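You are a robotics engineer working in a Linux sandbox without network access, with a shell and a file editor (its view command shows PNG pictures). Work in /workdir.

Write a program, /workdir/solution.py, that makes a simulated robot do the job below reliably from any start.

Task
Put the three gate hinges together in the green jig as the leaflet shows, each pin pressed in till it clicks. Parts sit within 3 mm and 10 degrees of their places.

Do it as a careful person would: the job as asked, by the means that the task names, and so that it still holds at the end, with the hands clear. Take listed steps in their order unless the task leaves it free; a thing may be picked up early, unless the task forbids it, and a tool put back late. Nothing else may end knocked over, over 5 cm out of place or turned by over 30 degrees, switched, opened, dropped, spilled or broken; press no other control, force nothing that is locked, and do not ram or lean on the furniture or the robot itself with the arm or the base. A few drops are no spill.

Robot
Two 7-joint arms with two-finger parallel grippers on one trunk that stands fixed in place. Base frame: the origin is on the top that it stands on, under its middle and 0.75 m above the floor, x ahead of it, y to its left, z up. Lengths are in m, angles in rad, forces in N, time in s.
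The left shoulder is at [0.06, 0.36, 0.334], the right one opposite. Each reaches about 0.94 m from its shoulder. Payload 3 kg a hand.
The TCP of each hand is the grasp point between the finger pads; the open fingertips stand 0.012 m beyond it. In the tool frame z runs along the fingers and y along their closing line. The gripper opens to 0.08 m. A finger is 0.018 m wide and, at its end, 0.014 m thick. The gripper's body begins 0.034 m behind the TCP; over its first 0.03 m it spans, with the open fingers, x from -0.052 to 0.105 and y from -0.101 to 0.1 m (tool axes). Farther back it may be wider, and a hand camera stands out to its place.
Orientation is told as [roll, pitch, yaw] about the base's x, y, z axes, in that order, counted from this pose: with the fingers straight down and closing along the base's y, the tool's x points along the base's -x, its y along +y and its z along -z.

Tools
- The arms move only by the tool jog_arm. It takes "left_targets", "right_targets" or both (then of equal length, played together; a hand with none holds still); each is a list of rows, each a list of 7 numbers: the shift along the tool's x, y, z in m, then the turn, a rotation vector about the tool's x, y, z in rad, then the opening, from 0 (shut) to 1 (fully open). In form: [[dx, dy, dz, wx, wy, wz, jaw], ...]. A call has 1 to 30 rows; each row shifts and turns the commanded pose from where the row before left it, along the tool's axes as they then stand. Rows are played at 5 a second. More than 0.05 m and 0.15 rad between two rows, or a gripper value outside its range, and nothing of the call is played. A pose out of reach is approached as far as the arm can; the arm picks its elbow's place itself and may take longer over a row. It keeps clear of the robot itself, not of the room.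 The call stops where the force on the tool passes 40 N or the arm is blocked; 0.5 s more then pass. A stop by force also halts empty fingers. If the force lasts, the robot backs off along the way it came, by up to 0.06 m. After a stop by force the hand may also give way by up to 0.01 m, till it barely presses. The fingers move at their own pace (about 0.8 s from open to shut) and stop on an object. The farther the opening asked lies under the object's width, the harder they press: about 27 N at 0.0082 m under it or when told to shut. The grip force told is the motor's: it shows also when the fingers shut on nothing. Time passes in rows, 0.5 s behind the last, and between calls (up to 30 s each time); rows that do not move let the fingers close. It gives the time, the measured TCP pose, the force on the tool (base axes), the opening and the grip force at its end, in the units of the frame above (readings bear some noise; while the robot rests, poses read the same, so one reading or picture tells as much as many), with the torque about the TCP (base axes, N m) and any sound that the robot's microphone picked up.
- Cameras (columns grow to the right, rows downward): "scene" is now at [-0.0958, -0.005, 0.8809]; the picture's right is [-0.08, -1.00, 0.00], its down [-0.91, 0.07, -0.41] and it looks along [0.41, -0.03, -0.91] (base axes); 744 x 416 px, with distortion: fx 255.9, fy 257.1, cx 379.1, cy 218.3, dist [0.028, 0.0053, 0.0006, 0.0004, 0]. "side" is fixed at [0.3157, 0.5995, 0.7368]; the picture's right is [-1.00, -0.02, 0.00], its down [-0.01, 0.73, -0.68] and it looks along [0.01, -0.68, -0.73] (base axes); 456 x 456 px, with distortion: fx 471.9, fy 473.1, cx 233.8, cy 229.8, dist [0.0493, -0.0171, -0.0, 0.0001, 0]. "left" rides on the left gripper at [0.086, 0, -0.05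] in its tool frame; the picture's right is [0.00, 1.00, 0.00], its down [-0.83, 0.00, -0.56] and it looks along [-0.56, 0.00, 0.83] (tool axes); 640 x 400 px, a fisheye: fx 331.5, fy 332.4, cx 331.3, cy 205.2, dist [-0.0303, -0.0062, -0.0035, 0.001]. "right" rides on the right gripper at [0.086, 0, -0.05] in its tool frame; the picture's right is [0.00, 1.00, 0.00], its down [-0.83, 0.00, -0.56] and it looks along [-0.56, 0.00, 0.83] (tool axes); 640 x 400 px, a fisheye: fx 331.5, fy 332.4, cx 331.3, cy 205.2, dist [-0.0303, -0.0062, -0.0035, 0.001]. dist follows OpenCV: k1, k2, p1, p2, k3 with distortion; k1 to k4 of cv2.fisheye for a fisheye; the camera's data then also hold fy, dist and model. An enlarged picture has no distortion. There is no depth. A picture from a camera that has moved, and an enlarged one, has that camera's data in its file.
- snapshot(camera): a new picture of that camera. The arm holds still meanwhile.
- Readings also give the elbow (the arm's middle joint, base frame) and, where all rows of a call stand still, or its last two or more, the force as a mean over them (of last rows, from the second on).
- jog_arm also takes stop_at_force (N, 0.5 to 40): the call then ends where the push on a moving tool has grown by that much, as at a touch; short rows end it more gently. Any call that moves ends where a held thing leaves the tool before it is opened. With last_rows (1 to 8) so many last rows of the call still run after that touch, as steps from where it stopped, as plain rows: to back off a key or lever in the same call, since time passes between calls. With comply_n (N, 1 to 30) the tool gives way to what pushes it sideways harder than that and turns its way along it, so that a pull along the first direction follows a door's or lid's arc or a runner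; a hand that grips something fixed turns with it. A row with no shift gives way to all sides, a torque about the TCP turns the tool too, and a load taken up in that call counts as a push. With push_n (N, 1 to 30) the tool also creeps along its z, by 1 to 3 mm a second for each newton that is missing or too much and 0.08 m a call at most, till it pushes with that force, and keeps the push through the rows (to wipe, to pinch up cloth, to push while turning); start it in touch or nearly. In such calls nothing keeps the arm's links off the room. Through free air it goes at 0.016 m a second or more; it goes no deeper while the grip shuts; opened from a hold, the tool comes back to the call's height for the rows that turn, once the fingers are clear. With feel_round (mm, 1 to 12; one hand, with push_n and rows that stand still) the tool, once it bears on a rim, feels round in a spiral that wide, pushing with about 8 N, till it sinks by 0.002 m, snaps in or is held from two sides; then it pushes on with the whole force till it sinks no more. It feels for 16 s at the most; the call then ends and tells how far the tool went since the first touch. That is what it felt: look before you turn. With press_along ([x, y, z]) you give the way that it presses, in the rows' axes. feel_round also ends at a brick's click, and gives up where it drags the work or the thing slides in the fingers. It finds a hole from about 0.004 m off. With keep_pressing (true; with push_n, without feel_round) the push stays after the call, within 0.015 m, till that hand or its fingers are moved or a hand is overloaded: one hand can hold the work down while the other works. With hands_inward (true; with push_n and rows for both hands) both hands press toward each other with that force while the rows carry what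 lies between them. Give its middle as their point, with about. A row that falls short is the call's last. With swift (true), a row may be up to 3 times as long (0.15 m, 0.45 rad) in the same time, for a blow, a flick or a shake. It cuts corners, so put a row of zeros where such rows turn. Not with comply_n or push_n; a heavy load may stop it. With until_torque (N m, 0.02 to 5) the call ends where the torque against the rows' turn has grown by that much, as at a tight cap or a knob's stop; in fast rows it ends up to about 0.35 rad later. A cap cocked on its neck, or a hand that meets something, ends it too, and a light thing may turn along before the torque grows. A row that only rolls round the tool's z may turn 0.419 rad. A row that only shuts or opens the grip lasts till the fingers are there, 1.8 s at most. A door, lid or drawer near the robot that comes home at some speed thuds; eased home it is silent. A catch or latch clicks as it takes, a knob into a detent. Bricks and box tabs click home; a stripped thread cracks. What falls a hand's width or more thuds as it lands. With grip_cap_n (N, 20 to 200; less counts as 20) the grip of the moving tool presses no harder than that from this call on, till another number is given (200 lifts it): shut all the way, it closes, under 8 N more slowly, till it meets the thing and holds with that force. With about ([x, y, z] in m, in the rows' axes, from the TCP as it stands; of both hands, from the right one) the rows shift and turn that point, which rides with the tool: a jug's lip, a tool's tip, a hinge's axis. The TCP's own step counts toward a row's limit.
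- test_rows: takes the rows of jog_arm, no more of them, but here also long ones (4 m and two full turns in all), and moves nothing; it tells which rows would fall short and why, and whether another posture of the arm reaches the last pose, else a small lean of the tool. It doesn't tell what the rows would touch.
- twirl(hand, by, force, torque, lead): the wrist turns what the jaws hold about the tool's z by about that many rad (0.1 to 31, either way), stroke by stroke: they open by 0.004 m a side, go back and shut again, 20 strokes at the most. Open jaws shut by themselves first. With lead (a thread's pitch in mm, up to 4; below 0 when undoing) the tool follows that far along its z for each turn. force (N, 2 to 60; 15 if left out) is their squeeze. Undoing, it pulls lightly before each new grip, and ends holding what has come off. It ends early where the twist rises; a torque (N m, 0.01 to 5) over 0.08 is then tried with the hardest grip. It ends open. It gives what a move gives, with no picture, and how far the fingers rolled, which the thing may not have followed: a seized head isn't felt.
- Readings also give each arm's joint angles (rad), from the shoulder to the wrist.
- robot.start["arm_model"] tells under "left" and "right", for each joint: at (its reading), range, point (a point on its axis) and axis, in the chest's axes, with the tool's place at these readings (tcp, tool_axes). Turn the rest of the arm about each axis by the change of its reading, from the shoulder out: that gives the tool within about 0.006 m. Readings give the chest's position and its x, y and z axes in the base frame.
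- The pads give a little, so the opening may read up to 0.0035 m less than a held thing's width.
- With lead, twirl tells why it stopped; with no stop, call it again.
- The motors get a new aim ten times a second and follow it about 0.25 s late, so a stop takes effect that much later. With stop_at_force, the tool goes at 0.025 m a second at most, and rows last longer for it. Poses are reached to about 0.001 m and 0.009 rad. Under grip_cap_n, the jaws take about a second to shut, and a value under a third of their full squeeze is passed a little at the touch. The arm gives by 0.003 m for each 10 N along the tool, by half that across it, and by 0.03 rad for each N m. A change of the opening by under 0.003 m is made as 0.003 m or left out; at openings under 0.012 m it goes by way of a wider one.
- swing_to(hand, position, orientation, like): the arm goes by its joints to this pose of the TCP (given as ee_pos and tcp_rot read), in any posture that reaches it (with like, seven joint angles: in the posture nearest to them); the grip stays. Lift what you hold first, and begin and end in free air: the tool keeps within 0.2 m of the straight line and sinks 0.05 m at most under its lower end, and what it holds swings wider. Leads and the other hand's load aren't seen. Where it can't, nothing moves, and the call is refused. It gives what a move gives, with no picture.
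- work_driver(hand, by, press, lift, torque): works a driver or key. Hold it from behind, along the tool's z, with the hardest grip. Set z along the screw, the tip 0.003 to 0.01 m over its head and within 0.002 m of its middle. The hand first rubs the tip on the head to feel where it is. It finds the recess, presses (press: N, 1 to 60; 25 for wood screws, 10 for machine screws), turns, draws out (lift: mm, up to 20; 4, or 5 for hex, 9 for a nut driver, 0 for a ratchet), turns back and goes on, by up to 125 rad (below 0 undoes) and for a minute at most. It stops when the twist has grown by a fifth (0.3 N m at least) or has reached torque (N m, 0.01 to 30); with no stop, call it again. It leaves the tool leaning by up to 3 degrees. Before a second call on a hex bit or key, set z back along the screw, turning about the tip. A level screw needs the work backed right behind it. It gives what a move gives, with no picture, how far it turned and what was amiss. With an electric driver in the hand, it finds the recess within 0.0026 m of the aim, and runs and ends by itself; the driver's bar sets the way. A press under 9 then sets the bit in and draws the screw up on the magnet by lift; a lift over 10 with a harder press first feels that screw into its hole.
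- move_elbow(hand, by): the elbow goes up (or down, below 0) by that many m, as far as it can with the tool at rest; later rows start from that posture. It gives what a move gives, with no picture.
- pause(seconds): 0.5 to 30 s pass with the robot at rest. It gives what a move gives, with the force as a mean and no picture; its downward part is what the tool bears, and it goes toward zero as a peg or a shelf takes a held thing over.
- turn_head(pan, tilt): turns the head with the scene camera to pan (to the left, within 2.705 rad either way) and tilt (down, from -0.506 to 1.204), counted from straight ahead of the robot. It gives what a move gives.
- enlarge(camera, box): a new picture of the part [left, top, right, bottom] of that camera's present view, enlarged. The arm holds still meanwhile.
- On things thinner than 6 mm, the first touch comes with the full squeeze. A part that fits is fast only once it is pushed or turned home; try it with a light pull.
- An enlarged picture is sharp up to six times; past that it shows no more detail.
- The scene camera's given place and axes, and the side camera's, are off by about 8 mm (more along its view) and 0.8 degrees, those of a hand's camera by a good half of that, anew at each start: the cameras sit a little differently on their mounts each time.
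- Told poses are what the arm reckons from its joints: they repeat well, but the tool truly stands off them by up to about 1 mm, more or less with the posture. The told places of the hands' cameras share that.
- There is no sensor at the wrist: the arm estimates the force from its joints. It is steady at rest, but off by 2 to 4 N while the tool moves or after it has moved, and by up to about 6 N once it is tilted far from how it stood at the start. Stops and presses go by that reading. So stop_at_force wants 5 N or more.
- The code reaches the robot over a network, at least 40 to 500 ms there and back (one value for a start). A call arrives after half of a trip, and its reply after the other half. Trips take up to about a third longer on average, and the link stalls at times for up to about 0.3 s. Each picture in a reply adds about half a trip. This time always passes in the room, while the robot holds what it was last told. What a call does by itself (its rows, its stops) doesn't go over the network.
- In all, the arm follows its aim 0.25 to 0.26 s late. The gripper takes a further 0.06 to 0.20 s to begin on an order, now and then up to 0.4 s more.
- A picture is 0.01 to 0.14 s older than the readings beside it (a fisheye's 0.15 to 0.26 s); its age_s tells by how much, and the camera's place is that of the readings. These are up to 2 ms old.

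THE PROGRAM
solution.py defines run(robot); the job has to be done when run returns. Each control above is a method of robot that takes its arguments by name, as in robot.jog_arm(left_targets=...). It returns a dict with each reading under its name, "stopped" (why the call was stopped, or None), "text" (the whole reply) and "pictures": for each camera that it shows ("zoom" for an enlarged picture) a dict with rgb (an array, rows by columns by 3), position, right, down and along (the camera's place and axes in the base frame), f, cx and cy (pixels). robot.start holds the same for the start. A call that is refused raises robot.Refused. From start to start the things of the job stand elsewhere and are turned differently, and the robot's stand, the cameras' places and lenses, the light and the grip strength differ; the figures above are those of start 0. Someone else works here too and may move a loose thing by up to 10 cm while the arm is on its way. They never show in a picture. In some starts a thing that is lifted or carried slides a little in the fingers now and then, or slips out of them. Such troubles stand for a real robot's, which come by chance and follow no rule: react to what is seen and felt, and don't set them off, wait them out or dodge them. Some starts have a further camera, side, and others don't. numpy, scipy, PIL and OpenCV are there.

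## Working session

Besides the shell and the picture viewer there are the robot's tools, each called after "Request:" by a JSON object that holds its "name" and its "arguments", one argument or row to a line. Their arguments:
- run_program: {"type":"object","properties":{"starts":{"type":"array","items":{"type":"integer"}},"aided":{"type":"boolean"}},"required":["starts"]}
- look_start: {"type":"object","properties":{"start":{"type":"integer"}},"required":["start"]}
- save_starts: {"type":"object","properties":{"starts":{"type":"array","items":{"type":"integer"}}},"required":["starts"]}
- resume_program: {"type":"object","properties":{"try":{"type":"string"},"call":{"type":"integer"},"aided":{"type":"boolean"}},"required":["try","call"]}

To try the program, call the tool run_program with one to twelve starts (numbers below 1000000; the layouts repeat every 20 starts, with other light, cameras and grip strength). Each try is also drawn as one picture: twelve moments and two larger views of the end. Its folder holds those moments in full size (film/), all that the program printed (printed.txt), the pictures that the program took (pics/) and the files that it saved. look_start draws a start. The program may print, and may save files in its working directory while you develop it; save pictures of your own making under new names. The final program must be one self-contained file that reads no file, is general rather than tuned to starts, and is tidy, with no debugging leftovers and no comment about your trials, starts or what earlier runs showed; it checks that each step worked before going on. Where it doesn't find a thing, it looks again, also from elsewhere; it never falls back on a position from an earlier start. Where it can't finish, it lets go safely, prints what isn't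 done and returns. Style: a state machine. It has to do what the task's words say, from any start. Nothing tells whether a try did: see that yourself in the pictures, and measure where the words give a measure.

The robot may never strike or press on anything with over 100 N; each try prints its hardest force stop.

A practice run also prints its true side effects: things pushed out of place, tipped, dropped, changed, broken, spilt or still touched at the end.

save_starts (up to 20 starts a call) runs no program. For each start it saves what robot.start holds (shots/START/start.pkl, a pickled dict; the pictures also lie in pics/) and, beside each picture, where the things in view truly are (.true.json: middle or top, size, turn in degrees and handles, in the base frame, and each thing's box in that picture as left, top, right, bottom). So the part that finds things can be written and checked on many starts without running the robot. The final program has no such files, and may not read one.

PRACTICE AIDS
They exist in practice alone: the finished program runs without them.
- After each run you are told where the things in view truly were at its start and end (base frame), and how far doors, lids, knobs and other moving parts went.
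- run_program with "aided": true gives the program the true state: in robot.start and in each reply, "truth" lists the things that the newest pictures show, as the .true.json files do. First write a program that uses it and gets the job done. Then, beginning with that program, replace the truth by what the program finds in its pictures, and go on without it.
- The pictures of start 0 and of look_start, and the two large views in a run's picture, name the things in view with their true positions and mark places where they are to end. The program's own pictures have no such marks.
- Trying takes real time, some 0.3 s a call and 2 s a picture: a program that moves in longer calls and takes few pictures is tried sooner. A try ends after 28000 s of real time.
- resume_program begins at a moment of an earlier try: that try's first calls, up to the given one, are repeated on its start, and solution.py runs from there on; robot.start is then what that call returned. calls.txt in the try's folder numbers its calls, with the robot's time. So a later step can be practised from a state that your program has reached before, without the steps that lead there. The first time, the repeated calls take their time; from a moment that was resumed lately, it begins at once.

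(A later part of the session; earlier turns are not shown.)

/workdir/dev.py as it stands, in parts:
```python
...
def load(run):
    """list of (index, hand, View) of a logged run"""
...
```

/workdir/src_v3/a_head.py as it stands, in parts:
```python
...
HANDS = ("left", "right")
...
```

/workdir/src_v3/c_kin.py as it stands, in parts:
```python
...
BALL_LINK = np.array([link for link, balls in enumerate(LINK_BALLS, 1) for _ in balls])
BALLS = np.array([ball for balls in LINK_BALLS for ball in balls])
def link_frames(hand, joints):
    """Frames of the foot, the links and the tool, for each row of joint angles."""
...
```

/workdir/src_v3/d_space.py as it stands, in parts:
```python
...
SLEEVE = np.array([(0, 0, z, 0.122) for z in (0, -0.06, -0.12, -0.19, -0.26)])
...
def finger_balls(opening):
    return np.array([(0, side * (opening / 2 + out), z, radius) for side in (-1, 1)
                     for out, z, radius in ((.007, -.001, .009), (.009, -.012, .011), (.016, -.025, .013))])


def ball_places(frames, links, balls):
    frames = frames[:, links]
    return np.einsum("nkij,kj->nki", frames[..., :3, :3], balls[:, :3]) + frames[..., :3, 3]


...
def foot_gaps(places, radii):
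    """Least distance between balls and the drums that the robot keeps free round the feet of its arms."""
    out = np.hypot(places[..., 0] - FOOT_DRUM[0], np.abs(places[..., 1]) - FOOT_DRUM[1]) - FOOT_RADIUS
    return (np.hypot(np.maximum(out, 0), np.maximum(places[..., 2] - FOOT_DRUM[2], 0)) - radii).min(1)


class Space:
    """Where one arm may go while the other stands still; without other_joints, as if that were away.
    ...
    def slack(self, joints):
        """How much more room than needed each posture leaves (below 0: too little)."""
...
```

```bash
cd /workdir && cat > t56.py <<'E'
import pickle,numpy as np,glob,cv2
G={}; exec(compile(''.join(open(f).read() for f in sorted(glob.glob('src/[a-k]_*.py'))),'sol','exec'),G); globals().update(G)
np.set_printoptions(precision=2,suppress=True,linewidth=220)
S=pickle.load(open('swings.pkl','rb'))
for run,a,b in (('023_start79',150,158),('025_start104',108,114),('025_start88',153,162),('024_start63',120,130),('025_start66',106,112),('025_start66',268,282)):
  print(run)
  for s in S:
    if s['run']==run and a<=s['n']<=b:
        way=np.linspace(s['q0'],s['like'],25); fr=link_frames(s['hand'],way); P=fr[:,8,:3,3]
        tilt=np.degrees(np.arccos(-fr[:,8,2,2]))
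        print(' ',s['n'],s['hand'][0],'REF' if s['ref'] else 'ok ','w %.3f tilt %.0f %.0f %.0f dt %.1f'%(s['w'],tilt[0],tilt.max(),tilt[-1],s['dt']),s['q0'],s['like'],P[-1],s['other'] if s['ref'] and s['n']<a+3 else '')
E
python3 t56.py
```

```text
023_start79
  150 r ok  w 0.027 tilt 2 27 27 dt 1.2 [ 0.96  0.38  0.42  2.24 -0.37  0.57 -1.37] [ 0.77  0.26  0.33  2.   -0.29  0.43 -1.38] [0.37 0.24 0.3 ] 
  151 r REF w 0.027 tilt 27 44 42 dt -190.0 [ 0.76  0.26  0.35  2.   -0.3   0.43 -1.38] [ 1.39 -0.2  -0.93  2.58 -1.69 -0.13  0.12] [ 0.42 -0.04  0.27] [ 0.01 -0.45 -0.    2.   -0.    1.55  0.  ]
  152 r ok  w 0.027 tilt 27 39 39 dt 1.6 [ 0.76  0.26  0.35  2.   -0.3   0.43 -1.38] [ 0.97  0.11 -0.08  2.2  -0.76  0.24 -0.88] [0.44 0.15 0.31] 
  153 r REF w 0.027 tilt 39 44 42 dt -191.6 [ 0.92  0.11 -0.03  2.2  -0.78  0.24 -0.87] [ 1.39 -0.2  -0.93  2.58 -1.69 -0.13  0.12] [ 0.42 -0.04  0.27] 
  154 r ok  w 0.027 tilt 39 44 44 dt 1.2 [ 0.92  0.11 -0.03  2.2  -0.78  0.24 -0.87] [ 1.1   0.01 -0.35  2.32 -1.05  0.12 -0.57] [0.46 0.09 0.32] 
  155 r ok  w 0.027 tilt 43 45 42 dt 2.7 [ 0.87  0.01 -0.12  2.32 -1.05  0.13 -0.57] [ 1.39 -0.2  -0.93  2.58 -1.69 -0.13  0.12] [ 0.42 -0.04  0.27] 
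  156 r ok  w 0.027 tilt 41 41 8 dt 2.1 [ 1.35 -0.19 -0.89  2.58 -1.66 -0.14  0.09] [ 1.84  0.37 -1.33  2.66 -2.33 -0.38  0.2 ] [ 0.3  -0.18  0.1 ] 
  157 r ok  w 0.027 tilt 8 8 0 dt 1.0 [ 1.85  0.38 -1.35  2.66 -2.32 -0.39  0.19] [ 1.91  0.34 -1.25  2.69 -2.35 -0.46  0.21] [ 0.23 -0.16  0.1 ] 
025_start104
  108 r ok  w 0.020 tilt 0 15 15 dt 1.9 [ 1.22  0.46  0.07  2.11 -0.07  0.57 -1.76] [ 1.29  0.36 -0.03  2.16 -0.42  0.47 -1.87] [0.25 0.21 0.15] 
  109 r ok  w 0.020 tilt 16 30 30 dt 2.2 [ 1.29  0.36 -0.02  2.16 -0.42  0.47 -1.86] [ 1.47  0.08 -0.75  2.57 -1.22 -0.03 -1.69] [0.37 0.02 0.18] 
  110 r REF w 0.020 tilt 30 30 1 dt -116.1 [ 1.48  0.07 -0.76  2.57 -1.21 -0.03 -1.7 ] [ 1.86  0.4  -1.05  2.61 -2.25 -0.47 -2.19] [ 0.21 -0.11  0.08] [ 0.01 -0.45 -0.01  2.    0.    1.55  0.  ]
  111 r ok  w 0.020 tilt 30 30 25 dt 1.3 [ 1.48  0.07 -0.76  2.57 -1.21 -0.03 -1.7 ] [ 1.61  0.18 -0.86  2.59 -1.56 -0.18 -1.86] [0.31 0.01 0.14] 
  112 r ok  w 0.020 tilt 25 25 1 dt 1.9 [ 1.49  0.17 -0.74  2.58 -1.58 -0.15 -1.85] [ 1.86  0.4  -1.05  2.61 -2.25 -0.47 -2.19] [ 0.21 -0.11  0.08] 
025_start88
  153 r ok  w 0.026 tilt 0 10 4 dt 5.8 [ 1.13  0.31  0.12  2.32 -0.07  0.52 -1.17] [ 1.99 -0.33 -1.1   2.24 -0.3   1.01 -1.2 ] [0.4  0.02 0.33] 
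  154 r REF w 0.026 tilt 4 67 67 dt -201.6 [ 1.92 -0.29 -1.05  2.24 -0.26  1.   -1.24] [ 1.72  0.3  -1.76  2.66  1.1   1.68 -3.3 ] [ 0.35 -0.21  0.21] [-0.   -0.45  0.    2.    0.    1.55 -0.  ]
  155 r ok  w 0.026 tilt 4 29 29 dt 2.0 [ 1.92 -0.29 -1.05  2.24 -0.26  1.   -1.24] [ 1.86 -0.09 -1.29  2.38  0.19  1.23 -1.92] [ 0.37 -0.11  0.22] 
  156 r REF w 0.026 tilt 29 67 67 dt -203.6 [ 1.76 -0.07 -1.19  2.38  0.21  1.23 -1.94] [ 1.72  0.3  -1.76  2.66  1.1   1.68 -3.3 ] [ 0.35 -0.21  0.21] 
  157 r ok  w 0.026 tilt 29 45 45 dt 1.6 [ 1.76 -0.07 -1.19  2.38  0.21  1.23 -1.94] [ 1.81  0.03 -1.43  2.47  0.48  1.37 -2.35] [ 0.34 -0.16  0.2 ] 
  158 r REF w 0.026 tilt 45 67 67 dt -205.2 [ 1.68  0.01 -1.3   2.47  0.46  1.36 -2.33] [ 1.72  0.3  -1.76  2.66  1.1   1.68 -3.3 ] [ 0.35 -0.21  0.21] 
  159 r ok  w 0.026 tilt 45 52 52 dt 1.5 [ 1.68  0.01 -1.3   2.47  0.46  1.36 -2.33] [ 1.79  0.1  -1.52  2.52  0.65  1.45 -2.61] [ 0.33 -0.18  0.19] 
  160 r ok  w 0.026 tilt 52 67 67 dt 2.2 [ 1.74  0.03 -1.48  2.52  0.59  1.41 -2.56] [ 1.72  0.3  -1.76  2.66  1.1   1.68 -3.3 ] [ 0.35 -0.21  0.21] 
  161 r ok  w 0.026 tilt 67 67 24 dt 2.3 [ 1.72  0.31 -1.76  2.65  1.1   1.68 -3.29] [ 1.79  0.29 -1.82  2.59  0.1   1.   -2.95] [ 0.41 -0.41  0.17] 
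  162 r ok  w 0.026 tilt 24 24 1 dt 2.4 [ 1.78  0.29 -1.81  2.59  0.11  1.   -2.96] [ 2.15  0.65 -1.54  2.87  1.24  0.68 -3.21] [ 0.37 -0.27  0.1 ] 
024_start63
  121 l REF w 0.020 tilt 0 21 1 dt -229.2 [ 1.82  0.34 -0.95  2.56 -2.5  -0.47  0.22] [ 1.33  0.25 -0.03  2.52  0.01  0.39 -0.36] [ 0.18 -0.08  0.08] [ 0.   -0.43 -0.21  2.58 -0.03  1.4   0.14]
  122 l REF w 0.020 tilt 0 18 18 dt -229.2 [ 1.82  0.34 -0.95  2.56 -2.5  -0.47  0.22] [ 1.66  0.31 -0.64  2.55 -1.66 -0.18  0.02] [ 0.2  -0.04  0.09] [ 0.   -0.43 -0.21  2.58 -0.03  1.4   0.14]
  123 l ok  w 0.020 tilt 0 6 6 dt 3.5 [ 1.82  0.34 -0.95  2.56 -2.5  -0.47  0.22] [ 1.78  0.33 -0.88  2.55 -2.29 -0.4   0.17] [0.2  0.06 0.09] 
  124 l REF w 0.020 tilt 6 21 1 dt -232.7 [ 1.75  0.33 -0.84  2.55 -2.32 -0.39  0.19] [ 1.33  0.25 -0.03  2.52  0.01  0.39 -0.36] [ 0.18 -0.08  0.08] 
  125 l ok  w 0.020 tilt 6 20 20 dt 4.4 [ 1.75  0.33 -0.84  2.55 -2.32 -0.39  0.19] [ 1.64  0.31 -0.61  2.54 -1.56 -0.15 -0.  ] [ 0.21 -0.05  0.09] 
  126 l REF w 0.020 tilt 19 20 1 dt -237.1 [ 1.57  0.29 -0.54  2.55 -1.53 -0.13 -0.05] [ 1.33  0.25 -0.03  2.52  0.01  0.39 -0.36] [ 0.18 -0.08  0.08] 
  127 l ok  w 0.020 tilt 19 21 20 dt 2.3 [ 1.57  0.29 -0.54  2.55 -1.53 -0.13 -0.05] [ 1.54  0.29 -0.41  2.54 -1.04  0.03 -0.12] [ 0.22 -0.09  0.09] 
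  128 l ok  w 0.020 tilt 20 20 1 dt 2.5 [ 1.47  0.28 -0.35  2.53 -1.06  0.05 -0.11] [ 1.33  0.25 -0.03  2.52  0.01  0.39 -0.36] [ 0.18 -0.08  0.08] 
025_start66
  107 l REF w 0.021 tilt 0 22 22 dt -120.1 [ 2.38  0.35 -1.27  2.72 -2.3  -0.45  0.79] [ 1.5  -0.08 -0.58  2.87 -1.26 -0.08  0.82] [0.19 0.01 0.15] [-0.18 -0.39 -0.02  2.58  0.03  1.38  0.08]
  108 l ok  w 0.021 tilt 0 11 11 dt 2.5 [ 2.38  0.35 -1.27  2.72 -2.3  -0.45  0.79] [ 2.09  0.2  -1.04  2.77 -1.95 -0.33  0.8 ] [0.11 0.06 0.09] 
  109 l ok  w 0.021 tilt 11 22 22 dt 2.0 [ 2.11  0.2  -1.06  2.77 -1.96 -0.33  0.81] [ 1.5  -0.08 -0.58  2.87 -1.26 -0.08  0.82] [0.19 0.01 0.15] 
  110 l ok  w 0.021 tilt 22 22 0 dt 3.8 [ 1.44 -0.07 -0.52  2.87 -1.3  -0.09  0.86] [ 0.88  0.21  0.49  2.63 -0.31  0.34  0.28] [ 0.12 -0.06  0.08] 
025_start66
  268 r ok  w 0.019 tilt 8 14 14 dt 4.6 [-0.86  0.18  0.6   2.81  2.73 -0.35  0.14] [-0.43  0.19  1.37  2.93  1.51 -0.34  0.13] [ 0.31 -0.2   0.1 ] 
  269 r REF w 0.019 tilt 14 39 29 dt -374.5 [-0.41  0.15  1.36  2.94  1.48 -0.3   0.18] [-0.74 -0.21  1.68  2.76 -1.33 -0.44  1.18] [0.19 0.04 0.16] [ 0.01 -0.45 -0.01  2.   -0.01  1.55  0.  ]
  270 r ok  w 0.019 tilt 14 32 32 dt 2.3 [-0.41  0.15  1.36  2.94  1.48 -0.3   0.18] [-0.51  0.04  1.46  2.88  0.59 -0.34  0.5 ] [ 0.37 -0.06  0.17] 
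  271 r REF w 0.019 tilt 32 39 10 dt -376.8 [-0.55  0.05  1.5   2.88  0.62 -0.34  0.46] [-0.82 -0.31  1.76  2.71 -2.06 -0.47  1.44] [ 0.16 -0.07  0.12] 
  272 r REF w 0.019 tilt 32 39 39 dt -376.8 [-0.55  0.05  1.5   2.88  0.62 -0.34  0.46] [-0.61 -0.08  1.56  2.82 -0.29 -0.39  0.81] [0.31 0.05 0.2 ] 
  273 r ok  w 0.019 tilt 32 36 36 dt 1.6 [-0.55  0.05  1.5   2.88  0.62 -0.34  0.46] [-0.54 -0.    1.49  2.86  0.3  -0.36  0.6 ] [ 0.36 -0.02  0.19] 
  274 r REF w 0.019 tilt 36 39 10 dt -378.4 [-0.53 -0.01  1.47  2.86  0.27 -0.35  0.62] [-0.82 -0.31  1.76  2.71 -2.06 -0.47  1.44] [ 0.16 -0.07  0.12] 
  275 r ok  w 0.019 tilt 36 39 39 dt 1.9 [-0.53 -0.01  1.47  2.86  0.27 -0.35  0.62] [-0.63 -0.1   1.58  2.81 -0.44 -0.39  0.86] [0.29 0.06 0.2 ] 
  276 r REF w 0.019 tilt 39 39 10 dt -380.3 [-0.6  -0.09  1.55  2.82 -0.41 -0.39  0.83] [-0.82 -0.31  1.76  2.71 -2.06 -0.47  1.44] [ 0.16 -0.07  0.12] 
  277 r ok  w 0.019 tilt 39 39 36 dt 1.8 [-0.6  -0.09  1.55  2.82 -0.41 -0.39  0.83] [-0.68 -0.15  1.63  2.78 -0.88 -0.41  1.02] [0.24 0.06 0.19] 
  278 r REF w 0.019 tilt 36 36 10 dt -382.1 [-0.66 -0.13  1.62  2.8  -0.82 -0.4   0.96] [-0.82 -0.31  1.76  2.71 -2.06 -0.47  1.44] [ 0.16 -0.07  0.12] 
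  279 r ok  w 0.019 tilt 36 36 31 dt 1.6 [-0.66 -0.13  1.62  2.8  -0.82 -0.4   0.96] [-0.72 -0.19  1.66  2.77 -1.18 -0.43  1.13] [0.2  0.05 0.17] 
  280 r ok  w 0.019 tilt 31 31 10 dt 2.2 [-0.71 -0.14  1.66  2.79 -1.09 -0.39  1.02] [-0.82 -0.31  1.76  2.71 -2.06 -0.47  1.44] [ 0.16 -0.07  0.12] 
  281 r ok  w 0.019 tilt 10 10 8 dt 1.1 [-0.79 -0.36  1.72  2.71 -2.   -0.52  1.39] [-0.77 -0.29  1.85  2.66 -2.19 -0.48  1.45] [ 0.12 -0.06  0.12] 
```

```bash
cd /workdir && cat > t57.py <<'E'
import pickle,numpy as np,glob,cv2
G={}; exec(compile(''.join(open(f).read() for f in sorted(glob.glob('src/[a-k]_*.py'))),'sol','exec'),G); globals().update(G)
np.set_printoptions(precision=3,suppress=True,linewidth=220)
S=pickle.load(open('swings.pkl','rb'))
def jac(hand,q):
    frames=link_frames(hand,q); axes=frames[:,1:8,:3,2]
    return np.concatenate([np.cross(axes,frames[:,8:,:3,3]-frames[:,1:8,:3,3]),axes],2)
def sig(hand,q,w=1.): return np.linalg.svd(jac(hand,q)*(1,1,1,w,w,w),compute_uv=False)
if __name__=='__main__':
  S=[s for s in S if s['run']>='018']
  ref=np.array([s['ref'] is not None for s in S])
  bins=[0,.005,.01,.015,.02,.025,.03,.035,.04,.05,.06,.08,.1,9]
  print(bins)
  for name,f in (('smin',lambda s:s[:,-1]),('manip',lambda s:s.prod(1))):
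    A=np.array([f(sig(s['hand'],np.linspace(s['q0'],s['like'],25))) for s in S])
    print(name); print('ref',np.histogram(A.min(1)[ref],bins)[0]); print('ok ',np.histogram(A.min(1)[~ref],bins)[0])
    print('ref end',np.histogram(A[:,-1][ref],bins)[0]); print('ok  end',np.histogram(A[:,-1][~ref],bins)[0])
  print(sig('right',np.linspace([0.021,-0.452,-0.017,2.004,-0.007,1.546,0.003],[0.085,-0.395,-0.299,2.749,-1.52,-0.048,-0.23],9))[:,-1])
E
python3 t57.py
```

```text
[0, 0.005, 0.01, 0.015, 0.02, 0.025, 0.03, 0.035, 0.04, 0.05, 0.06, 0.08, 0.1, 9]
smin
ref [15 10  7  9  3  5  3  5 12 10 46 55 86]
ok  [  18   13   22   16   13   13   11   20   34   55  116  177 1958]
ref end [  1   2   4   2   0   1   0   1   3   7  79  38 128]
ok  end [   4    5    7    7   11    6    5   17   29   45   93  135 2102]
manip
ref [45 41 46 43 19 18 21 11  2  0  1 17  2]
ok  [ 84 115 135 239 201 123 149 116 231 318 364 379  12]
ref end [11 16 71 34 21 29 43 18  3  0  0 17  3]
ok  end [ 37  91 104 162 159 102 113 112 187 213 406 697  83]
[0.193 0.201 0.21  0.217 0.221 0.191 0.131 0.075 0.026]
```

```bash
cd /workdir && cat > t58.py <<'E'
from t57 import *
for run,a,b in (('023_start79',150,158),('025_start104',108,114),('025_start88',153,162),('024_start63',98,130),('025_start66',106,112),('025_start66',268,282)):
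  print(run)
  for s in S:
    if s['run']==run and a<=s['n']<=b:
        way=np.linspace(s['q0'],s['like'],13)
        print(' ',s['n'],s['hand'][0],'REF     ' if s['ref'] else 'ok  %4.1f'%(s['dt']-1.03-1.33*np.abs(way[0]-way[-1]).max()),(sig(s['hand'],way)[:,-1]*1000).astype(int), '' if s['ref'] else np.round(s['q1']-s['like'],2))
E
python3 t58.py
```

```text
023_start79
  150 r ok  -0.1 [189 189 188 187 186 185 184 183 181 179 177 175 173] [-0.01  0.    0.01  0.   -0.01 -0.    0.01]
  151 r REF      [171 171 154 135 117 101  87  75  62  50  37  23  11] 
  152 r ok  -0.1 [171 174 174 171 166 160 154 147 141 135 129 123 117] [-0.05 -0.    0.05  0.   -0.02  0.    0.01]
  153 r REF      [117 107  97  88  79  71  63  54  46  37  28  18  11] 
  154 r ok  -0.2 [117 114 111 107 104 101  98  95  92  89  86  84  81] [-0.23 -0.    0.23  0.    0.    0.   -0.  ]
  155 r ok   0.6 [79 74 68 63 57 52 46 41 35 28 22 16 11] [-0.04  0.01  0.04  0.01  0.03 -0.01 -0.03]
  156 r ok   0.2 [ 9  6  5  7 11 15 21 28 35 43 51 59 67] [ 0.02  0.01 -0.02  0.    0.01 -0.01 -0.02]
  157 r ok  -0.2 [69 68 68 68 67 67 67 67 66 66 66 66 66] [ 0.   -0.01  0.   -0.   -0.02  0.    0.03]
025_start104
  108 r ok   0.4 [202 203 204 204 204 204 205 204 204 203 202 201 199] [-0. -0.  0.  0. -0. -0.  0.]
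  109 r ok   0.1 [199 189 176 161 146 131 116 103  89  77  65  53  42] [ 0.01 -0.   -0.    0.    0.01  0.   -0.01]
  110 r REF      [43 33 23 13  3  7 17 28 39 50 61 71 80] 
  111 r ok  -0.2 [43 40 36 33 30 27 23 20 17 13 10  7  3] [-0.12 -0.02  0.12 -0.01 -0.02  0.02  0.01]
  112 r ok  -0.0 [ 8  3  7 14 22 30 37 45 53 60 67 74 80] [-0.04 -0.03  0.05 -0.01 -0.06  0.02  0.05]
025_start88
  153 r ok   3.1 [217 219 215 208 199 187 175 162 150 137 126 116 108] [-0.07  0.04  0.06  0.    0.04 -0.01 -0.03]
  154 r REF      [111  98  84  69  55  41  28  19  21  30  42  53  64] 
  155 r ok   0.1 [111 107 102  98  93  88  84  79  74  69  65  60  55] [-0.1   0.02  0.1   0.    0.02  0.   -0.02]
  156 r REF      [71 61 51 42 34 28 26 28 34 41 49 57 64] 
  157 r ok   0.0 [71 67 63 59 55 51 46 42 38 34 30 27 23] [-0.13 -0.02  0.13  0.   -0.01 -0.01  0.02]
  158 r REF      [47 41 34 30 27 27 30 34 40 46 52 58 64] 
  159 r ok   0.1 [47 44 41 37 34 31 28 26 24 22 21 20 21] [-0.05 -0.08  0.05  0.01 -0.05 -0.04  0.05]
  160 r ok   0.2 [14 13 14 18 23 28 33 39 44 49 55 60 64] [-0.    0.01  0.   -0.   -0.    0.01  0.  ]
  161 r ok  -0.1 [65 66 67 68 69 70 70 71 71 71 70 70 69] [-0.01  0.    0.01 -0.    0.01 -0.   -0.01]
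  162 r ok  -0.1 [69 72 74 77 79 81 83 85 86 86 86 85 84] [ 0.   -0.04 -0.01  0.   -0.04 -0.04  0.02]
024_start63
  98 l REF      [168 167 166 165 164 161 159 155 151 147 142 136 130] 
  99 l ok   0.6 [168 168 167 167 167 167 166 166 166 165 165 164 164] [ 0.   -0.04 -0.   -0.    0.   -0.03  0.03]
  100 l REF      [159 158 157 155 153 151 149 146 144 141 137 134 130] 
  101 l ok   1.6 [159 159 159 159 159 159 158 158 158 158 158 157 157] [ 0.   -0.05 -0.   -0.    0.01 -0.05  0.02]
  102 l REF      [151 150 149 147 146 144 143 141 139 137 135 132 130] 
  103 l ok   0.4 [151 151 151 151 151 151 151 151 151 151 151 151 151] [ 0.   -0.05  0.   -0.    0.01 -0.04  0.01]
  104 l REF      [145 145 144 143 141 140 139 138 136 135 133 132 130] 
  105 l REF      [145 148 151 153 155 156 158 159 159 160 160 159 157] 
  106 l ok   0.8 [145 146 147 148 149 150 151 151 152 153 153 154 155] [ 0.01 -0.05  0.   -0.    0.01 -0.05  0.01]
  107 l REF      [149 151 152 154 155 156 157 158 159 159 159 158 157] 
  108 l REF      [149 150 151 152 152 153 154 155 155 156 157 158 158] 
  109 l ok   2.1 [149 149 149 148 147 145 143 141 138 135 131 127 122] [ 0.   -0.03 -0.01 -0.    0.01 -0.03  0.  ]
  110 l ok   0.4 [117 114 114 117 122 123 122 118 112 106 100  93  85] [-0.04  0.    0.03  0.01  0.03  0.01 -0.04]
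  111 l ok   0.1 [87 82 77 71 65 59 53 46 39 31 24 17 10] [-0.2  -0.    0.19 -0.    0.03 -0.01 -0.04]
  112 l ok   0.3 [11  9 16 25 34 43 51 59 65 71 76 80 83] [-0.01 -0.    0.01  0.    0.    0.01  0.  ]
  121 l REF      [ 84  71  51  27   6  20  42  65  90 119 155 198 226] 
  122 l REF      [84 81 76 71 65 58 51 43 35 27 20 12  6] 
  123 l ok   2.2 [84 84 83 82 81 80 79 78 76 75 74 72 71] [-0.03 -0.01  0.04 -0.   -0.03  0.01  0.03]
  124 l REF      [ 71  52  31  11  14  33  53  75  98 127 161 201 226] 
  125 l ok   2.4 [71 65 59 53 47 40 33 26 20 13  7  6 10] [-0.06 -0.01  0.07  0.01  0.03  0.02 -0.05]
  126 l REF      [ 14  27  40  53  67  82  98 117 138 162 188 214 226] 
  127 l ok   0.6 [14 18 22 26 30 34 39 43 47 52 56 60 65] [-0.07 -0.01  0.06 -0.01 -0.03  0.02  0.01]
  128 l ok   0.0 [ 65  75  85  96 108 121 136 151 169 187 206 221 226] [-0.04 -0.    0.04  0.   -0.02 -0.    0.02]
025_start66
  107 l REF      [63 56 49 42 34 27 19 12  6  0  6 12 19] 
  108 l ok   1.0 [63 61 59 56 54 52 49 47 44 42 39 37 34] [ 0.02 -0.   -0.02 -0.   -0.01  0.    0.01]
  109 l ok   0.0 [34 29 24 19 15 10  6  2  2  6 10 14 19] [-0.06  0.01  0.06 -0.01 -0.04 -0.01  0.04]
  110 l ok   1.4 [ 17  24  31  38  46  54  62  70  78  86  93  99 103] [-0.01  0.    0.01 -0.    0.    0.   -0.  ]
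025_start66
  268 r ok   1.9 [64 57 51 46 42 39 36 34 32 30 28 27 28] [ 0.03 -0.04 -0.02  0.01 -0.03  0.04  0.05]
  269 r REF      [23 23 15 10  4  0  4  9 15 20 26 33 40] 
  270 r ok   0.1 [23 29 28 24 21 18 16 14 12 10  9  7  5] [-0.04  0.01  0.04 -0.    0.03  0.   -0.03]
  271 r REF      [ 8  3  2  6 11 16 22 28 35 43 44 49 56] 
  272 r REF      [ 8  6  5  3  1  1  2  4  5  7  9 11 12] 
  273 r ok   0.1 [8 7 7 6 5 4 4 3 2 2 1 0 0] [ 0.01 -0.   -0.02 -0.   -0.02  0.    0.02]
  274 r REF      [ 1  4  9 13 17 22 27 32 39 43 45 50 56] 
  275 r ok  -0.1 [ 1  2  3  4  5  7  8  9 10 12 13 14 16] [ 0.03  0.01 -0.02  0.    0.03  0.   -0.04]
  276 r REF      [14 17 20 24 28 32 36 41 42 44 48 52 56] 
  277 r ok   0.1 [14 15 16 17 18 19 20 21 22 23 24 25 27] [ 0.02  0.03 -0.01  0.01  0.06  0.01 -0.07]
  278 r REF      [22 25 28 31 35 39 42 42 43 46 49 53 56] 
  279 r ok   0.1 [22 23 24 25 26 27 28 29 30 32 33 34 35] [ 0.01  0.05 -0.    0.03  0.09  0.04 -0.1 ]
  280 r ok  -0.1 [26 29 33 36 40 40 41 42 44 47 50 53 56] [ 0.04 -0.06 -0.04  0.01  0.06 -0.05 -0.05]
  281 r ok  -0.2 [64 64 63 63 62 62 61 61 60 60 59 59 59] [ 0.06 -0.05 -0.07  0.02  0.09 -0.03 -0.09]
```

```bash
cd /workdir && cat > t59.py <<'E'
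from t57 import *
S=[s for s in S if s['run']>='018']
def feats(hand,q):
    fr=link_frames(hand,q); P=ball_places(fr,BALL_LINK,BALLS); R=BALLS[:,3]; out={}
    sl=ball_places(fr,[5]*len(SLEEVE),SLEEVE)
    for a in (1,2,3):
        out['sleeve-%d'%a]=(np.linalg.norm(sl[:,:,None]-P[:,None,BALL_LINK==a],axis=3)-SLEEVE[:,3,None]-R[BALL_LINK==a]).min((1,2))
        for b in (5,6,7,8):
            out['%d-%d'%(b,a)]=(np.linalg.norm(P[:,BALL_LINK==b,None]-P[:,None,BALL_LINK==a],axis=3)-R[BALL_LINK==b,None]-R[BALL_LINK==a]).min((1,2))
    out['sleeve-foot']=foot_gaps(sl,SLEEVE[:,3])
    for b in (5,6,7,8): out['%d-foot'%b]=foot_gaps(P[:,BALL_LINK==b],R[BALL_LINK==b])
    out['q4']=3.1-q[:,3]
    return out
if __name__=='__main__':
  sm=np.array([sig(s['hand'],np.linspace(s['q0'],s['like'],25))[:,-1].min() for s in S])
  ref=np.array([s['ref'] is not None for s in S])
  A=[s for s,r,m in zip(S,ref,sm) if r and m>.045]; print(len(A))
  OK=[s for s in S if not s['ref']]
  def F(L,key):
    r=[feats(h,np.array([s[key] for s in L if s['hand']==h])) for h in HANDS]
    return {k:np.concatenate([x[k] for x in r]) for k in r[0]}
  fa,fo=F(A,'like'),F(OK,'q1')
  for k in fa: print('%-12s'%k,'ref',np.percentile(fa[k],[0,10,50,80,90,100]),'ok',np.percentile(fo[k],[0,.5,1,3,10]))
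  A=[s for h in HANDS for s in A if s['hand']==h]; seen=set()
  for s in A:
    k=tuple(np.round(s['like'],1))
    if k not in seen and np.abs(s['like']-s['q0']).max()<.45: seen.add(k); print(s['run'],s['n'],s['hand'][0],np.round(s['q0'],2),np.round(s['like'],2),s['w'])
E
python3 t59.py
```

```text
204
sleeve-1     ref [-0.022 -0.014  0.084  0.095  0.109  0.283] ok [-0.016  0.018  0.023  0.055  0.082]
5-1          ref [0.036 0.104 0.175 0.182 0.19  0.375] ok [0.033 0.091 0.1   0.128 0.168]
6-1          ref [0.039 0.07  0.111 0.174 0.19  0.55 ] ok [0.056 0.1   0.105 0.124 0.168]
7-1          ref [0.051 0.075 0.179 0.221 0.234 0.638] ok [0.071 0.087 0.108 0.171 0.22 ]
8-1          ref [0.047 0.05  0.148 0.159 0.177 0.59 ] ok [0.053 0.077 0.092 0.113 0.174]
sleeve-2     ref [-0.023 -0.012  0.019  0.028  0.037  0.146] ok [-0.023 -0.008 -0.002  0.017  0.031]
5-2          ref [0.078 0.084 0.089 0.097 0.108 0.246] ok [0.037 0.078 0.082 0.088 0.101]
6-2          ref [0.042 0.063 0.09  0.183 0.201 0.452] ok [0.037 0.068 0.077 0.097 0.162]
7-2          ref [0.068 0.096 0.162 0.258 0.277 0.557] ok [0.064 0.1   0.115 0.166 0.22 ]
8-2          ref [0.095 0.114 0.153 0.24  0.26  0.514] ok [0.04  0.095 0.11  0.12  0.184]
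sleeve-3     ref [-0.026 -0.026 -0.026 -0.026 -0.026 -0.026] ok [-0.026 -0.026 -0.026 -0.026 -0.026]
5-3          ref [0.074 0.074 0.074 0.074 0.074 0.074] ok [0.074 0.074 0.074 0.074 0.074]
6-3          ref [0.174 0.176 0.25  0.256 0.261 0.29 ] ok [0.174 0.184 0.192 0.217 0.255]
7-3          ref [0.251 0.257 0.358 0.365 0.37  0.409] ok [0.247 0.27  0.28  0.312 0.358]
8-3          ref [0.286 0.3   0.344 0.368 0.37  0.416] ok [0.246 0.264 0.265 0.275 0.312]
sleeve-foot  ref [0.072 0.088 0.126 0.142 0.162 0.489] ok [0.054 0.082 0.089 0.103 0.131]
5-foot       ref [0.149 0.175 0.227 0.244 0.261 0.556] ok [0.141 0.16  0.169 0.185 0.209]
6-foot       ref [0.13  0.133 0.196 0.212 0.232 0.61 ] ok [0.124 0.139 0.142 0.151 0.188]
7-foot       ref [0.072 0.072 0.194 0.226 0.233 0.59 ] ok [0.065 0.074 0.076 0.089 0.136]
8-foot       ref [0.015 0.02  0.124 0.154 0.163 0.5  ] ok [0.021 0.035 0.038 0.047 0.08 ]
q4           ref [0.158 0.175 0.205 0.257 0.327 1.977] ok [0.15  0.168 0.171 0.199 0.281]
018_start46 299 l [ 0.86  0.85  0.52  1.44 -0.15  0.73 -1.34] [ 0.87  1.19  0.75  1.12 -0.37  1.11 -1.7 ] 0.0407
018_start55 316 l [-1.4   0.87  1.43  2.79 -1.17  0.48  0.33] [-1.63  0.97  1.47  2.82 -1.29  0.61  0.4 ] 0.0338
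018_start55 320 l [ 0.96 -0.8  -1.22  2.65 -1.44  1.03  0.48] [ 1.33 -1.04 -1.62  2.9  -1.48  1.05  0.51] 0.0338
018_start55 329 l [-1.85  0.43  1.3   2.79 -1.18  0.53  0.48] [-2.27  0.65  1.68  2.93 -1.23  0.46  0.4 ] 0.0338
018_start55 330 l [-1.85  0.43  1.3   2.79 -1.18  0.53  0.48] [-2.    0.53  1.43  2.83 -1.22  0.53  0.46] 0.0338
018_start55 341 l [ 0.74 -0.35 -0.97  2.89 -1.18  0.56  0.38] [ 0.96 -0.43 -1.19  2.9  -1.2   0.58  0.39] 0.0338
018_start55 345 l [ 0.88 -0.67 -1.16  2.9  -1.3   0.8   0.41] [ 1.04 -0.96 -1.35  2.9  -1.43  1.04  0.45] 0.0338
018_start55 350 l [ 0.88 -0.67 -1.16  2.9  -1.3   0.8   0.41] [ 1.03 -0.85 -1.32  2.9  -1.38  0.93  0.79] 0.0338
018_start55 353 l [ 0.88 -0.66 -1.16  2.9  -1.28  0.78  0.48] [ 1.04 -0.87 -1.34  2.9  -1.39  0.95  0.84] 0.0338
018_start55 354 l [ 0.88 -0.66 -1.16  2.9  -1.28  0.78  0.48] [ 0.95 -0.76 -1.24  2.9  -1.34  0.86  0.6 ] 0.0338
018_start55 356 l [ 0.88 -0.66 -1.16  2.9  -1.28  0.78  0.48] [ 1.01 -0.96 -1.34  2.9  -1.41  1.03  0.84] 0.0338
018_start55 359 l [ 0.88 -0.68 -1.17  2.91 -1.29  0.79  0.56] [ 1.03 -1.   -1.36  2.9  -1.43  1.06  0.89] 0.0338
018_start55 360 l [ 0.88 -0.68 -1.17  2.91 -1.29  0.79  0.56] [ 0.95 -0.81 -1.25  2.9  -1.35  0.9   0.66] 0.0338
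018_start55 367 l [-1.86  0.87  1.44  2.73 -1.68  1.13  1.52] [-2.27  1.29  1.56  2.89 -1.57  1.05  1.58] 0.0338
018_start55 373 l [-1.96  1.21  1.54  2.76 -1.66  1.16  1.48] [-1.86  1.56  1.46  2.9  -1.68  1.54  1.56] 0.0338
018_start55 376 l [-1.92  1.27  1.51  2.8  -1.65  1.23  1.51] [-1.91  1.4   1.49  2.84 -1.67  1.36  1.52] 0.0338
018_start55 391 l [ 0.91 -0.33 -1.09  2.9  -1.1   0.5   1.38] [ 1.29 -0.47 -1.47  2.94 -1.11  0.52  1.39] 0.0338
018_start59 294 l [ 0.66  0.98  0.68  1.59 -0.48  0.67 -0.8 ] [ 0.58  1.1   0.93  1.6  -0.83  0.76 -0.62] 0.0411
018_start59 300 l [ 0.56  1.08  0.97  1.57 -0.86  0.83 -0.68] [ 0.43  1.38  1.23  1.57 -1.23  0.99 -0.49] 0.0411
018_start59 310 l [ 0.68  1.22  0.97  1.28 -0.76  1.19 -1.68] [ 0.75  1.24  0.97  1.2  -0.73  1.29 -2.02] 0.0411
018_start59 318 l [ 0.66  1.37  1.13  1.18 -0.91  1.38 -1.91] [ 0.63  1.61  1.51  1.16 -1.32  1.58 -1.88] 0.0411
023_start63 104 l [-1.12  0.81  1.57  2.72 -1.38  1.1  -1.03] [-1.38  1.21  1.56  2.91 -1.55  0.97 -1.26] 0.0353
023_start63 108 l [-1.1   1.1   1.58  2.75 -1.54  1.12 -1.25] [-0.97  1.48  1.46  2.92 -1.66  1.46 -1.29] 0.0353
023_start63 111 l [-1.05  1.18  1.54  2.81 -1.56  1.18 -1.26] [-1.03  1.31  1.51  2.84 -1.61  1.3  -1.27] 0.0353
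023_start75 313 l [ 1.18 -0.86 -1.27  2.85 -1.24  0.96  0.36] [ 1.32 -1.14 -1.63  2.9  -1.52  1.14  0.53] 0.0366
023_start75 320 l [-1.25  0.91  2.04  2.84 -1.8   1.2   0.88] [-1.44  0.98  1.86  2.86 -1.7   1.18  0.76] 0.0366
023_start75 322 l [-1.66  0.75  1.81  2.82 -1.33  0.99  0.71] [-1.84  0.5   1.65  2.94 -1.15  0.55  0.37] 0.0366
023_start75 323 l [-1.66  0.75  1.81  2.82 -1.33  0.99  0.71] [-1.72  0.66  1.76  2.86 -1.27  0.84  0.6 ] 0.0366
023_start75 334 l [ 0.87 -0.35 -1.08  2.88 -1.1   0.56  0.36] [ 1.3  -0.5  -1.49  2.94 -1.15  0.55  0.37] 0.0366
023_start75 338 l [ 1.07 -0.44 -1.28  2.89 -1.16  0.6   0.39] [ 1.14 -0.81 -1.41  2.9  -1.33  0.9   0.43] 0.0366
023_start75 341 l [ 1.05 -0.47 -1.26  2.9  -1.15  0.62  0.37] [ 1.15 -0.85 -1.43  2.9  -1.35  0.94  0.44] 0.0366
023_start75 342 l [ 1.05 -0.47 -1.26  2.9  -1.15  0.62  0.37] [ 1.1  -0.63 -1.34  2.89 -1.25  0.75  0.41] 0.0366
023_start75 347 l [ 0.96 -0.58 -1.16  2.9  -1.1   0.73  0.33] [ 1.08 -0.81 -1.32  2.9  -1.26  0.91  0.74] 0.0347
023_start75 350 l [ 0.99 -0.63 -1.19  2.9  -1.13  0.77  0.43] [ 1.1  -0.84 -1.34  2.9  -1.28  0.93  0.8 ] 0.0347
023_start75 353 l [ 0.99 -0.64 -1.2   2.91 -1.14  0.78  0.52] [ 1.11 -0.87 -1.36  2.9  -1.3   0.95  0.85] 0.0347
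023_start75 356 l [ 1.02 -0.69 -1.24  2.91 -1.17  0.81  0.61] [ 1.14 -0.92 -1.4   2.9  -1.34  1.    0.95] 0.0347
023_start75 359 l [ 1.02 -0.69 -1.24  2.91 -1.17  0.81  0.61] [ 1.11 -1.   -1.39  2.91 -1.35  1.07  0.93] 0.0347
023_start75 362 l [ 1.01 -0.7  -1.24  2.91 -1.17  0.82  0.66] [ 1.12 -1.03 -1.41  2.91 -1.37  1.1   0.97] 0.0347
023_start75 371 l [-1.85  0.94  1.42  2.72 -1.7   1.2   1.54] [-2.27  1.37  1.55  2.89 -1.6   1.12  1.59] 0.0347
023_start75 377 l [-1.97  1.26  1.52  2.76 -1.68  1.21  1.49] [-1.86  1.61  1.45  2.9  -1.7   1.58  1.56] 0.0347
023_start75 380 l [-1.93  1.32  1.5   2.8  -1.67  1.28  1.52] [-1.91  1.45  1.48  2.84 -1.69  1.41  1.53] 0.0347
023_start75 420 l [ 1.52 -0.48 -1.3   2.84 -0.99  0.61  0.22] [ 1.58 -0.62 -1.53  2.88 -1.19  0.67  0.63] 0.0383
023_start75 427 l [-1.58  0.53  1.29  2.74 -1.15  0.58  0.68] [-2.    0.72  1.66  2.88 -1.23  0.53  0.64] 0.0383
023_start75 438 l [ 1.18 -1.   -1.27  2.82 -1.5   1.15  0.74] [ 1.58 -1.3  -1.63  2.85 -1.54  1.3   0.75] 0.0383
023_start75 444 l [-1.86  1.21  1.52  2.79 -1.61  1.15  0.76] [-2.    1.39  1.56  2.85 -1.58  1.16  0.76] 0.0383
024_start63 102 l [-0.92  1.11  1.52  2.69 -1.85  0.8  -1.07] [-0.94  1.16  1.5   2.92 -1.54  1.15 -1.27] 0.0353
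024_start63 108 l [-0.93  1.19  1.5   2.81 -1.72  1.04 -1.17] [-0.95  1.33  1.48  2.84 -1.71  1.21 -1.21] 0.0353
025_start103 104 l [-1.14  0.87  1.57  2.72 -1.4   1.16 -1.03] [-1.39  1.28  1.55  2.91 -1.58  1.03 -1.25] 0.0348
025_start103 108 l [-1.11  1.24  1.58  2.74 -1.59  1.25 -1.24] [-0.98  1.53  1.45  2.92 -1.68  1.5  -1.28] 0.0348
025_start66 369 l [-1.1   0.6   1.82  2.82 -1.14  0.53  0.09] [-1.16  0.61  1.76  2.85 -1.16  0.58  0.35] 0.0378
025_start66 372 l [-1.12  0.61  1.8   2.83 -1.14  0.55  0.15] [-1.17  0.61  1.75  2.85 -1.16  0.59  0.38] 0.0378
025_start66 374 l [-1.12  0.61  1.8   2.83 -1.14  0.55  0.15] [-1.17  0.81  1.71  2.85 -1.27  0.77  0.43] 0.0378
025_start66 377 l [-1.13  0.66  1.77  2.83 -1.18  0.6   0.22] [-1.17  0.84  1.7   2.85 -1.28  0.8   0.46] 0.0378
025_start66 391 l [ 1.59 -0.46 -1.15  2.87 -1.16  0.61  0.81] [ 1.86 -0.62 -1.51  2.91 -1.21  0.68  0.88] 0.0378
025_start66 395 l [ 1.67 -0.49 -1.25  2.89 -1.16  0.61  0.82] [ 1.74 -0.74 -1.37  2.89 -1.28  0.81  0.88] 0.0378
025_start66 401 l [-0.76  1.35  2.03  2.83 -1.9   1.5   1.35] [-0.94  1.44  1.85  2.84 -1.82  1.54  1.23] 0.0378
025_start66 406 l [-0.76  1.35  2.03  2.83 -1.9   1.5   1.35] [-0.93  1.18  1.86  2.84 -1.65  1.27  1.49] 0.0378
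025_start66 409 l [-0.81  1.28  2.    2.83 -1.83  1.42  1.4 ] [-0.95  1.16  1.84  2.84 -1.61  1.24  1.51] 0.0378
018_start46 304 r [-0.03 -0.45  0.02  2.    0.01  1.55 -0.01] [-0.3  -0.45  0.3   2.    0.    1.55  0.  ] 0.0315
018_start46 322 r [-0.75  0.28  0.78  2.72  2.26 -0.31  0.59] [-0.8   0.39  0.86  2.8   2.59 -0.52  0.62] 0.0414
018_start46 325 r [-0.72  0.31  0.76  2.74  2.37 -0.36  0.57] [-0.53  0.32  0.54  2.77  2.8  -0.48  0.35] 0.0414
018_start59 239 r [ 0.83  0.38 -1.13  2.55 -2.04 -0.18 -1.21] [ 0.98  0.46 -1.29  2.89 -2.45 -0.46 -1.26] 0.0339
018_start59 246 r [ 0.9   0.4  -1.18  2.78 -2.41 -0.35 -1.14] [ 0.83  0.35 -1.07  2.85 -2.7  -0.41 -0.94] 0.0339
018_start59 336 r [-0.5   0.27  1.04  2.87  2.16 -0.42  0.66] [-0.64  0.39  1.13  2.88  2.36 -0.51  0.75] 0.0411
018_start59 343 r [ 0.7   0.15 -0.79  2.72 -2.37 -0.38 -0.62] [ 0.84  0.34 -1.03  2.87 -2.44 -0.49 -0.63] 0.0411
018_start59 352 r [-0.94  0.44  1.49  2.85  2.09 -0.43  1.23] [-1.04  0.46  1.25  2.87  2.44 -0.48  1.17] 0.0411
018_start59 361 r [ 1.09  0.17 -0.88  2.64 -2.38 -0.33 -1.02] [ 1.32  0.45 -1.23  2.87 -2.45 -0.48 -1.13] 0.0411
018_start59 374 r [-0.17  0.19  0.6   2.84  2.18 -0.42  0.3 ] [-0.37  0.28  0.81  2.84  2.6  -0.45  0.45] 0.0411
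018_start59 388 r [-0.62  0.26  1.05  2.87  2.51 -0.54  0.44] [-0.7   0.41  1.19  2.91  2.32 -0.53  0.8 ] 0.0411
018_start59 391 r [-0.64  0.29  1.08  2.88  2.47 -0.53  0.52] [-0.67  0.34  1.13  2.89  2.41 -0.54  0.63] 0.0411
018_start59 393 r [-0.64  0.29  1.08  2.88  2.47 -0.53  0.52] [-0.79  0.35  1.15  2.88  2.45 -0.52  0.76] 0.0411
018_start59 394 r [-0.64  0.29  1.08  2.88  2.47 -0.53  0.52] [-0.43  0.29  0.88  2.86  2.57 -0.45  0.49] 0.0411
018_start59 402 r [ 0.67  0.14 -0.76  2.73 -2.38 -0.38 -0.6 ] [ 0.85  0.33 -1.04  2.88 -2.45 -0.48 -0.62] 0.0411
018_start59 413 r [-0.68  0.24  0.83  2.85  2.24 -0.41  0.75] [-0.92  0.35  1.08  2.84  2.66 -0.43  0.91] 0.0411
```

```bash
cd /workdir && cat > t60.py <<'E'
from t57 import *
S=[s for s in S if s['run']>='018']
famA=lambda q:(q[:,3]>2.78)&(np.abs(q[:,4])>1.0)&(q[:,5]>.4)
rows=[]
for s in S:
    way=np.linspace(s['q0'],s['like'],25)
    sl=Space(s['hand'],s['other'],[],finger_balls(s['w'])).slack(way)
    rows.append((sig(s['hand'],way)[:,-1].min(),famA(way).any(),sl.min(),s['ref'] is not None,np.abs(way[0]-way[-1]).max()))
R=np.array(rows,float); ref=R[:,3]>0
m=(R[:,1]==0)&(R[:,2]>0)
bins=[0,.01,.02,.03,.035,.04,.045,.05,.06,.08,.1,9]
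print(bins); print(np.histogram(R[m&ref,0],bins)[0]); print(np.histogram(R[m&~ref,0],bins)[0]); print('famA',((R[:,1]>0)&ref).sum(),((R[:,1]>0)&~ref).sum())
for s,r,k in zip(S,R,m&ref):
    if k and r[0]>.03: print(s['run'],s['n'],s['hand'][0],np.round(s['q0'],2),np.round(s['like'],2),r[[0,2]])
print('ok ends in famA',len({(s['run']) for s in S if not s['ref'] and famA(s['like'][None])[0]}))
E
python3 t60.py
```

```text
[0, 0.01, 0.02, 0.03, 0.035, 0.04, 0.045, 0.05, 0.06, 0.08, 0.1, 9]
[25 12  7  2  2  3  4  3  7  0  2]
[  28   38   26   11   19   20   13   51   97  147 1901]
famA 149 103
018_start46 304 r [-0.03 -0.45  0.02  2.    0.01  1.55 -0.01] [-0.3  -0.45  0.3   2.    0.    1.55  0.  ] [0.188 0.125]
018_start46 306 r [-0.11 -0.45  0.11  2.    0.    1.56 -0.01] [-0.3  -0.45  0.3   2.    0.    1.55  0.  ] [0.188 0.125]
018_start59 332 r [-0.38  0.18  0.99  2.87  1.96 -0.35  0.63] [-0.64  0.39  1.13  2.88  2.36 -0.51  0.75] [0.035 0.001]
018_start59 334 r [-0.42  0.23  1.    2.87  2.1  -0.39  0.63] [-0.64  0.39  1.13  2.88  2.36 -0.51  0.75] [0.043 0.001]
018_start59 336 r [-0.5   0.27  1.04  2.87  2.16 -0.42  0.66] [-0.64  0.39  1.13  2.88  2.36 -0.51  0.75] [0.049 0.001]
018_start59 341 r [ 0.56  0.06 -0.59  2.65 -2.36 -0.33 -0.6 ] [ 0.84  0.34 -1.03  2.87 -2.44 -0.49 -0.63] [0.041 0.001]
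018_start59 343 r [ 0.7   0.15 -0.79  2.72 -2.37 -0.38 -0.62] [ 0.84  0.34 -1.03  2.87 -2.44 -0.49 -0.63] [0.049 0.001]
018_start59 346 r [-0.72  0.43  1.94  2.8   1.39 -0.35  1.33] [-1.04  0.46  1.25  2.87  2.44 -0.48  1.17] [0.033 0.001]
018_start59 348 r [-0.84  0.4   1.72  2.82  1.76 -0.36  1.27] [-1.04  0.46  1.25  2.87  2.44 -0.48  1.17] [0.051 0.001]
018_start59 350 r [-0.9   0.43  1.57  2.83  1.98 -0.41  1.22] [-1.04  0.46  1.25  2.87  2.44 -0.48  1.17] [0.066 0.001]
018_start59 352 r [-0.94  0.44  1.49  2.85  2.09 -0.43  1.23] [-1.04  0.46  1.25  2.87  2.44 -0.48  1.17] [0.067 0.001]
018_start59 354 r [-0.96  0.44  1.42  2.85  2.2  -0.44  1.18] [-1.04  0.46  1.25  2.87  2.44 -0.48  1.17] [0.067 0.001]
018_start59 356 r [-1.    0.45  1.38  2.87  2.25 -0.46  1.22] [-1.04  0.46  1.25  2.87  2.44 -0.48  1.17] [0.068 0.001]
018_start59 361 r [ 1.09  0.17 -0.88  2.64 -2.38 -0.33 -1.02] [ 1.32  0.45 -1.23  2.87 -2.45 -0.48 -1.13] [0.046 0.001]
018_start59 363 r [ 1.1   0.24 -0.92  2.7  -2.47 -0.37 -0.98] [ 1.32  0.45 -1.23  2.87 -2.45 -0.48 -1.13] [0.057 0.001]
018_start59 366 r [ 0.32 -0.07  0.04  2.84  0.88 -0.35 -0.13] [-0.37  0.28  0.81  2.84  2.6  -0.45  0.45] [0.037 0.001]
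018_start59 368 r [ 0.32  0.04  0.07  2.85  1.43 -0.38  0.11] [-0.37  0.28  0.81  2.84  2.6  -0.45  0.45] [0.035 0.001]
018_start59 370 r [-0.03  0.12  0.44  2.84  1.81 -0.4   0.2 ] [-0.37  0.28  0.81  2.84  2.6  -0.45  0.45] [0.042 0.001]
018_start59 372 r [-0.14  0.17  0.57  2.85  2.   -0.42  0.3 ] [-0.37  0.28  0.81  2.84  2.6  -0.45  0.45] [0.048 0.001]
018_start59 374 r [-0.17  0.19  0.6   2.84  2.18 -0.42  0.3 ] [-0.37  0.28  0.81  2.84  2.6  -0.45  0.45] [0.055 0.001]
018_start59 376 r [-0.2   0.22  0.62  2.83  2.34 -0.42  0.33] [-0.37  0.28  0.81  2.84  2.6  -0.45  0.45] [0.062 0.001]
018_start59 378 r [-0.27  0.24  0.7   2.84  2.4  -0.43  0.37] [-0.37  0.28  0.81  2.84  2.6  -0.45  0.45] [0.063 0.001]
018_start59 393 r [-0.64  0.29  1.08  2.88  2.47 -0.53  0.52] [-0.79  0.35  1.15  2.88  2.45 -0.52  0.76] [0.06  0.001]
ok ends in famA 15
```

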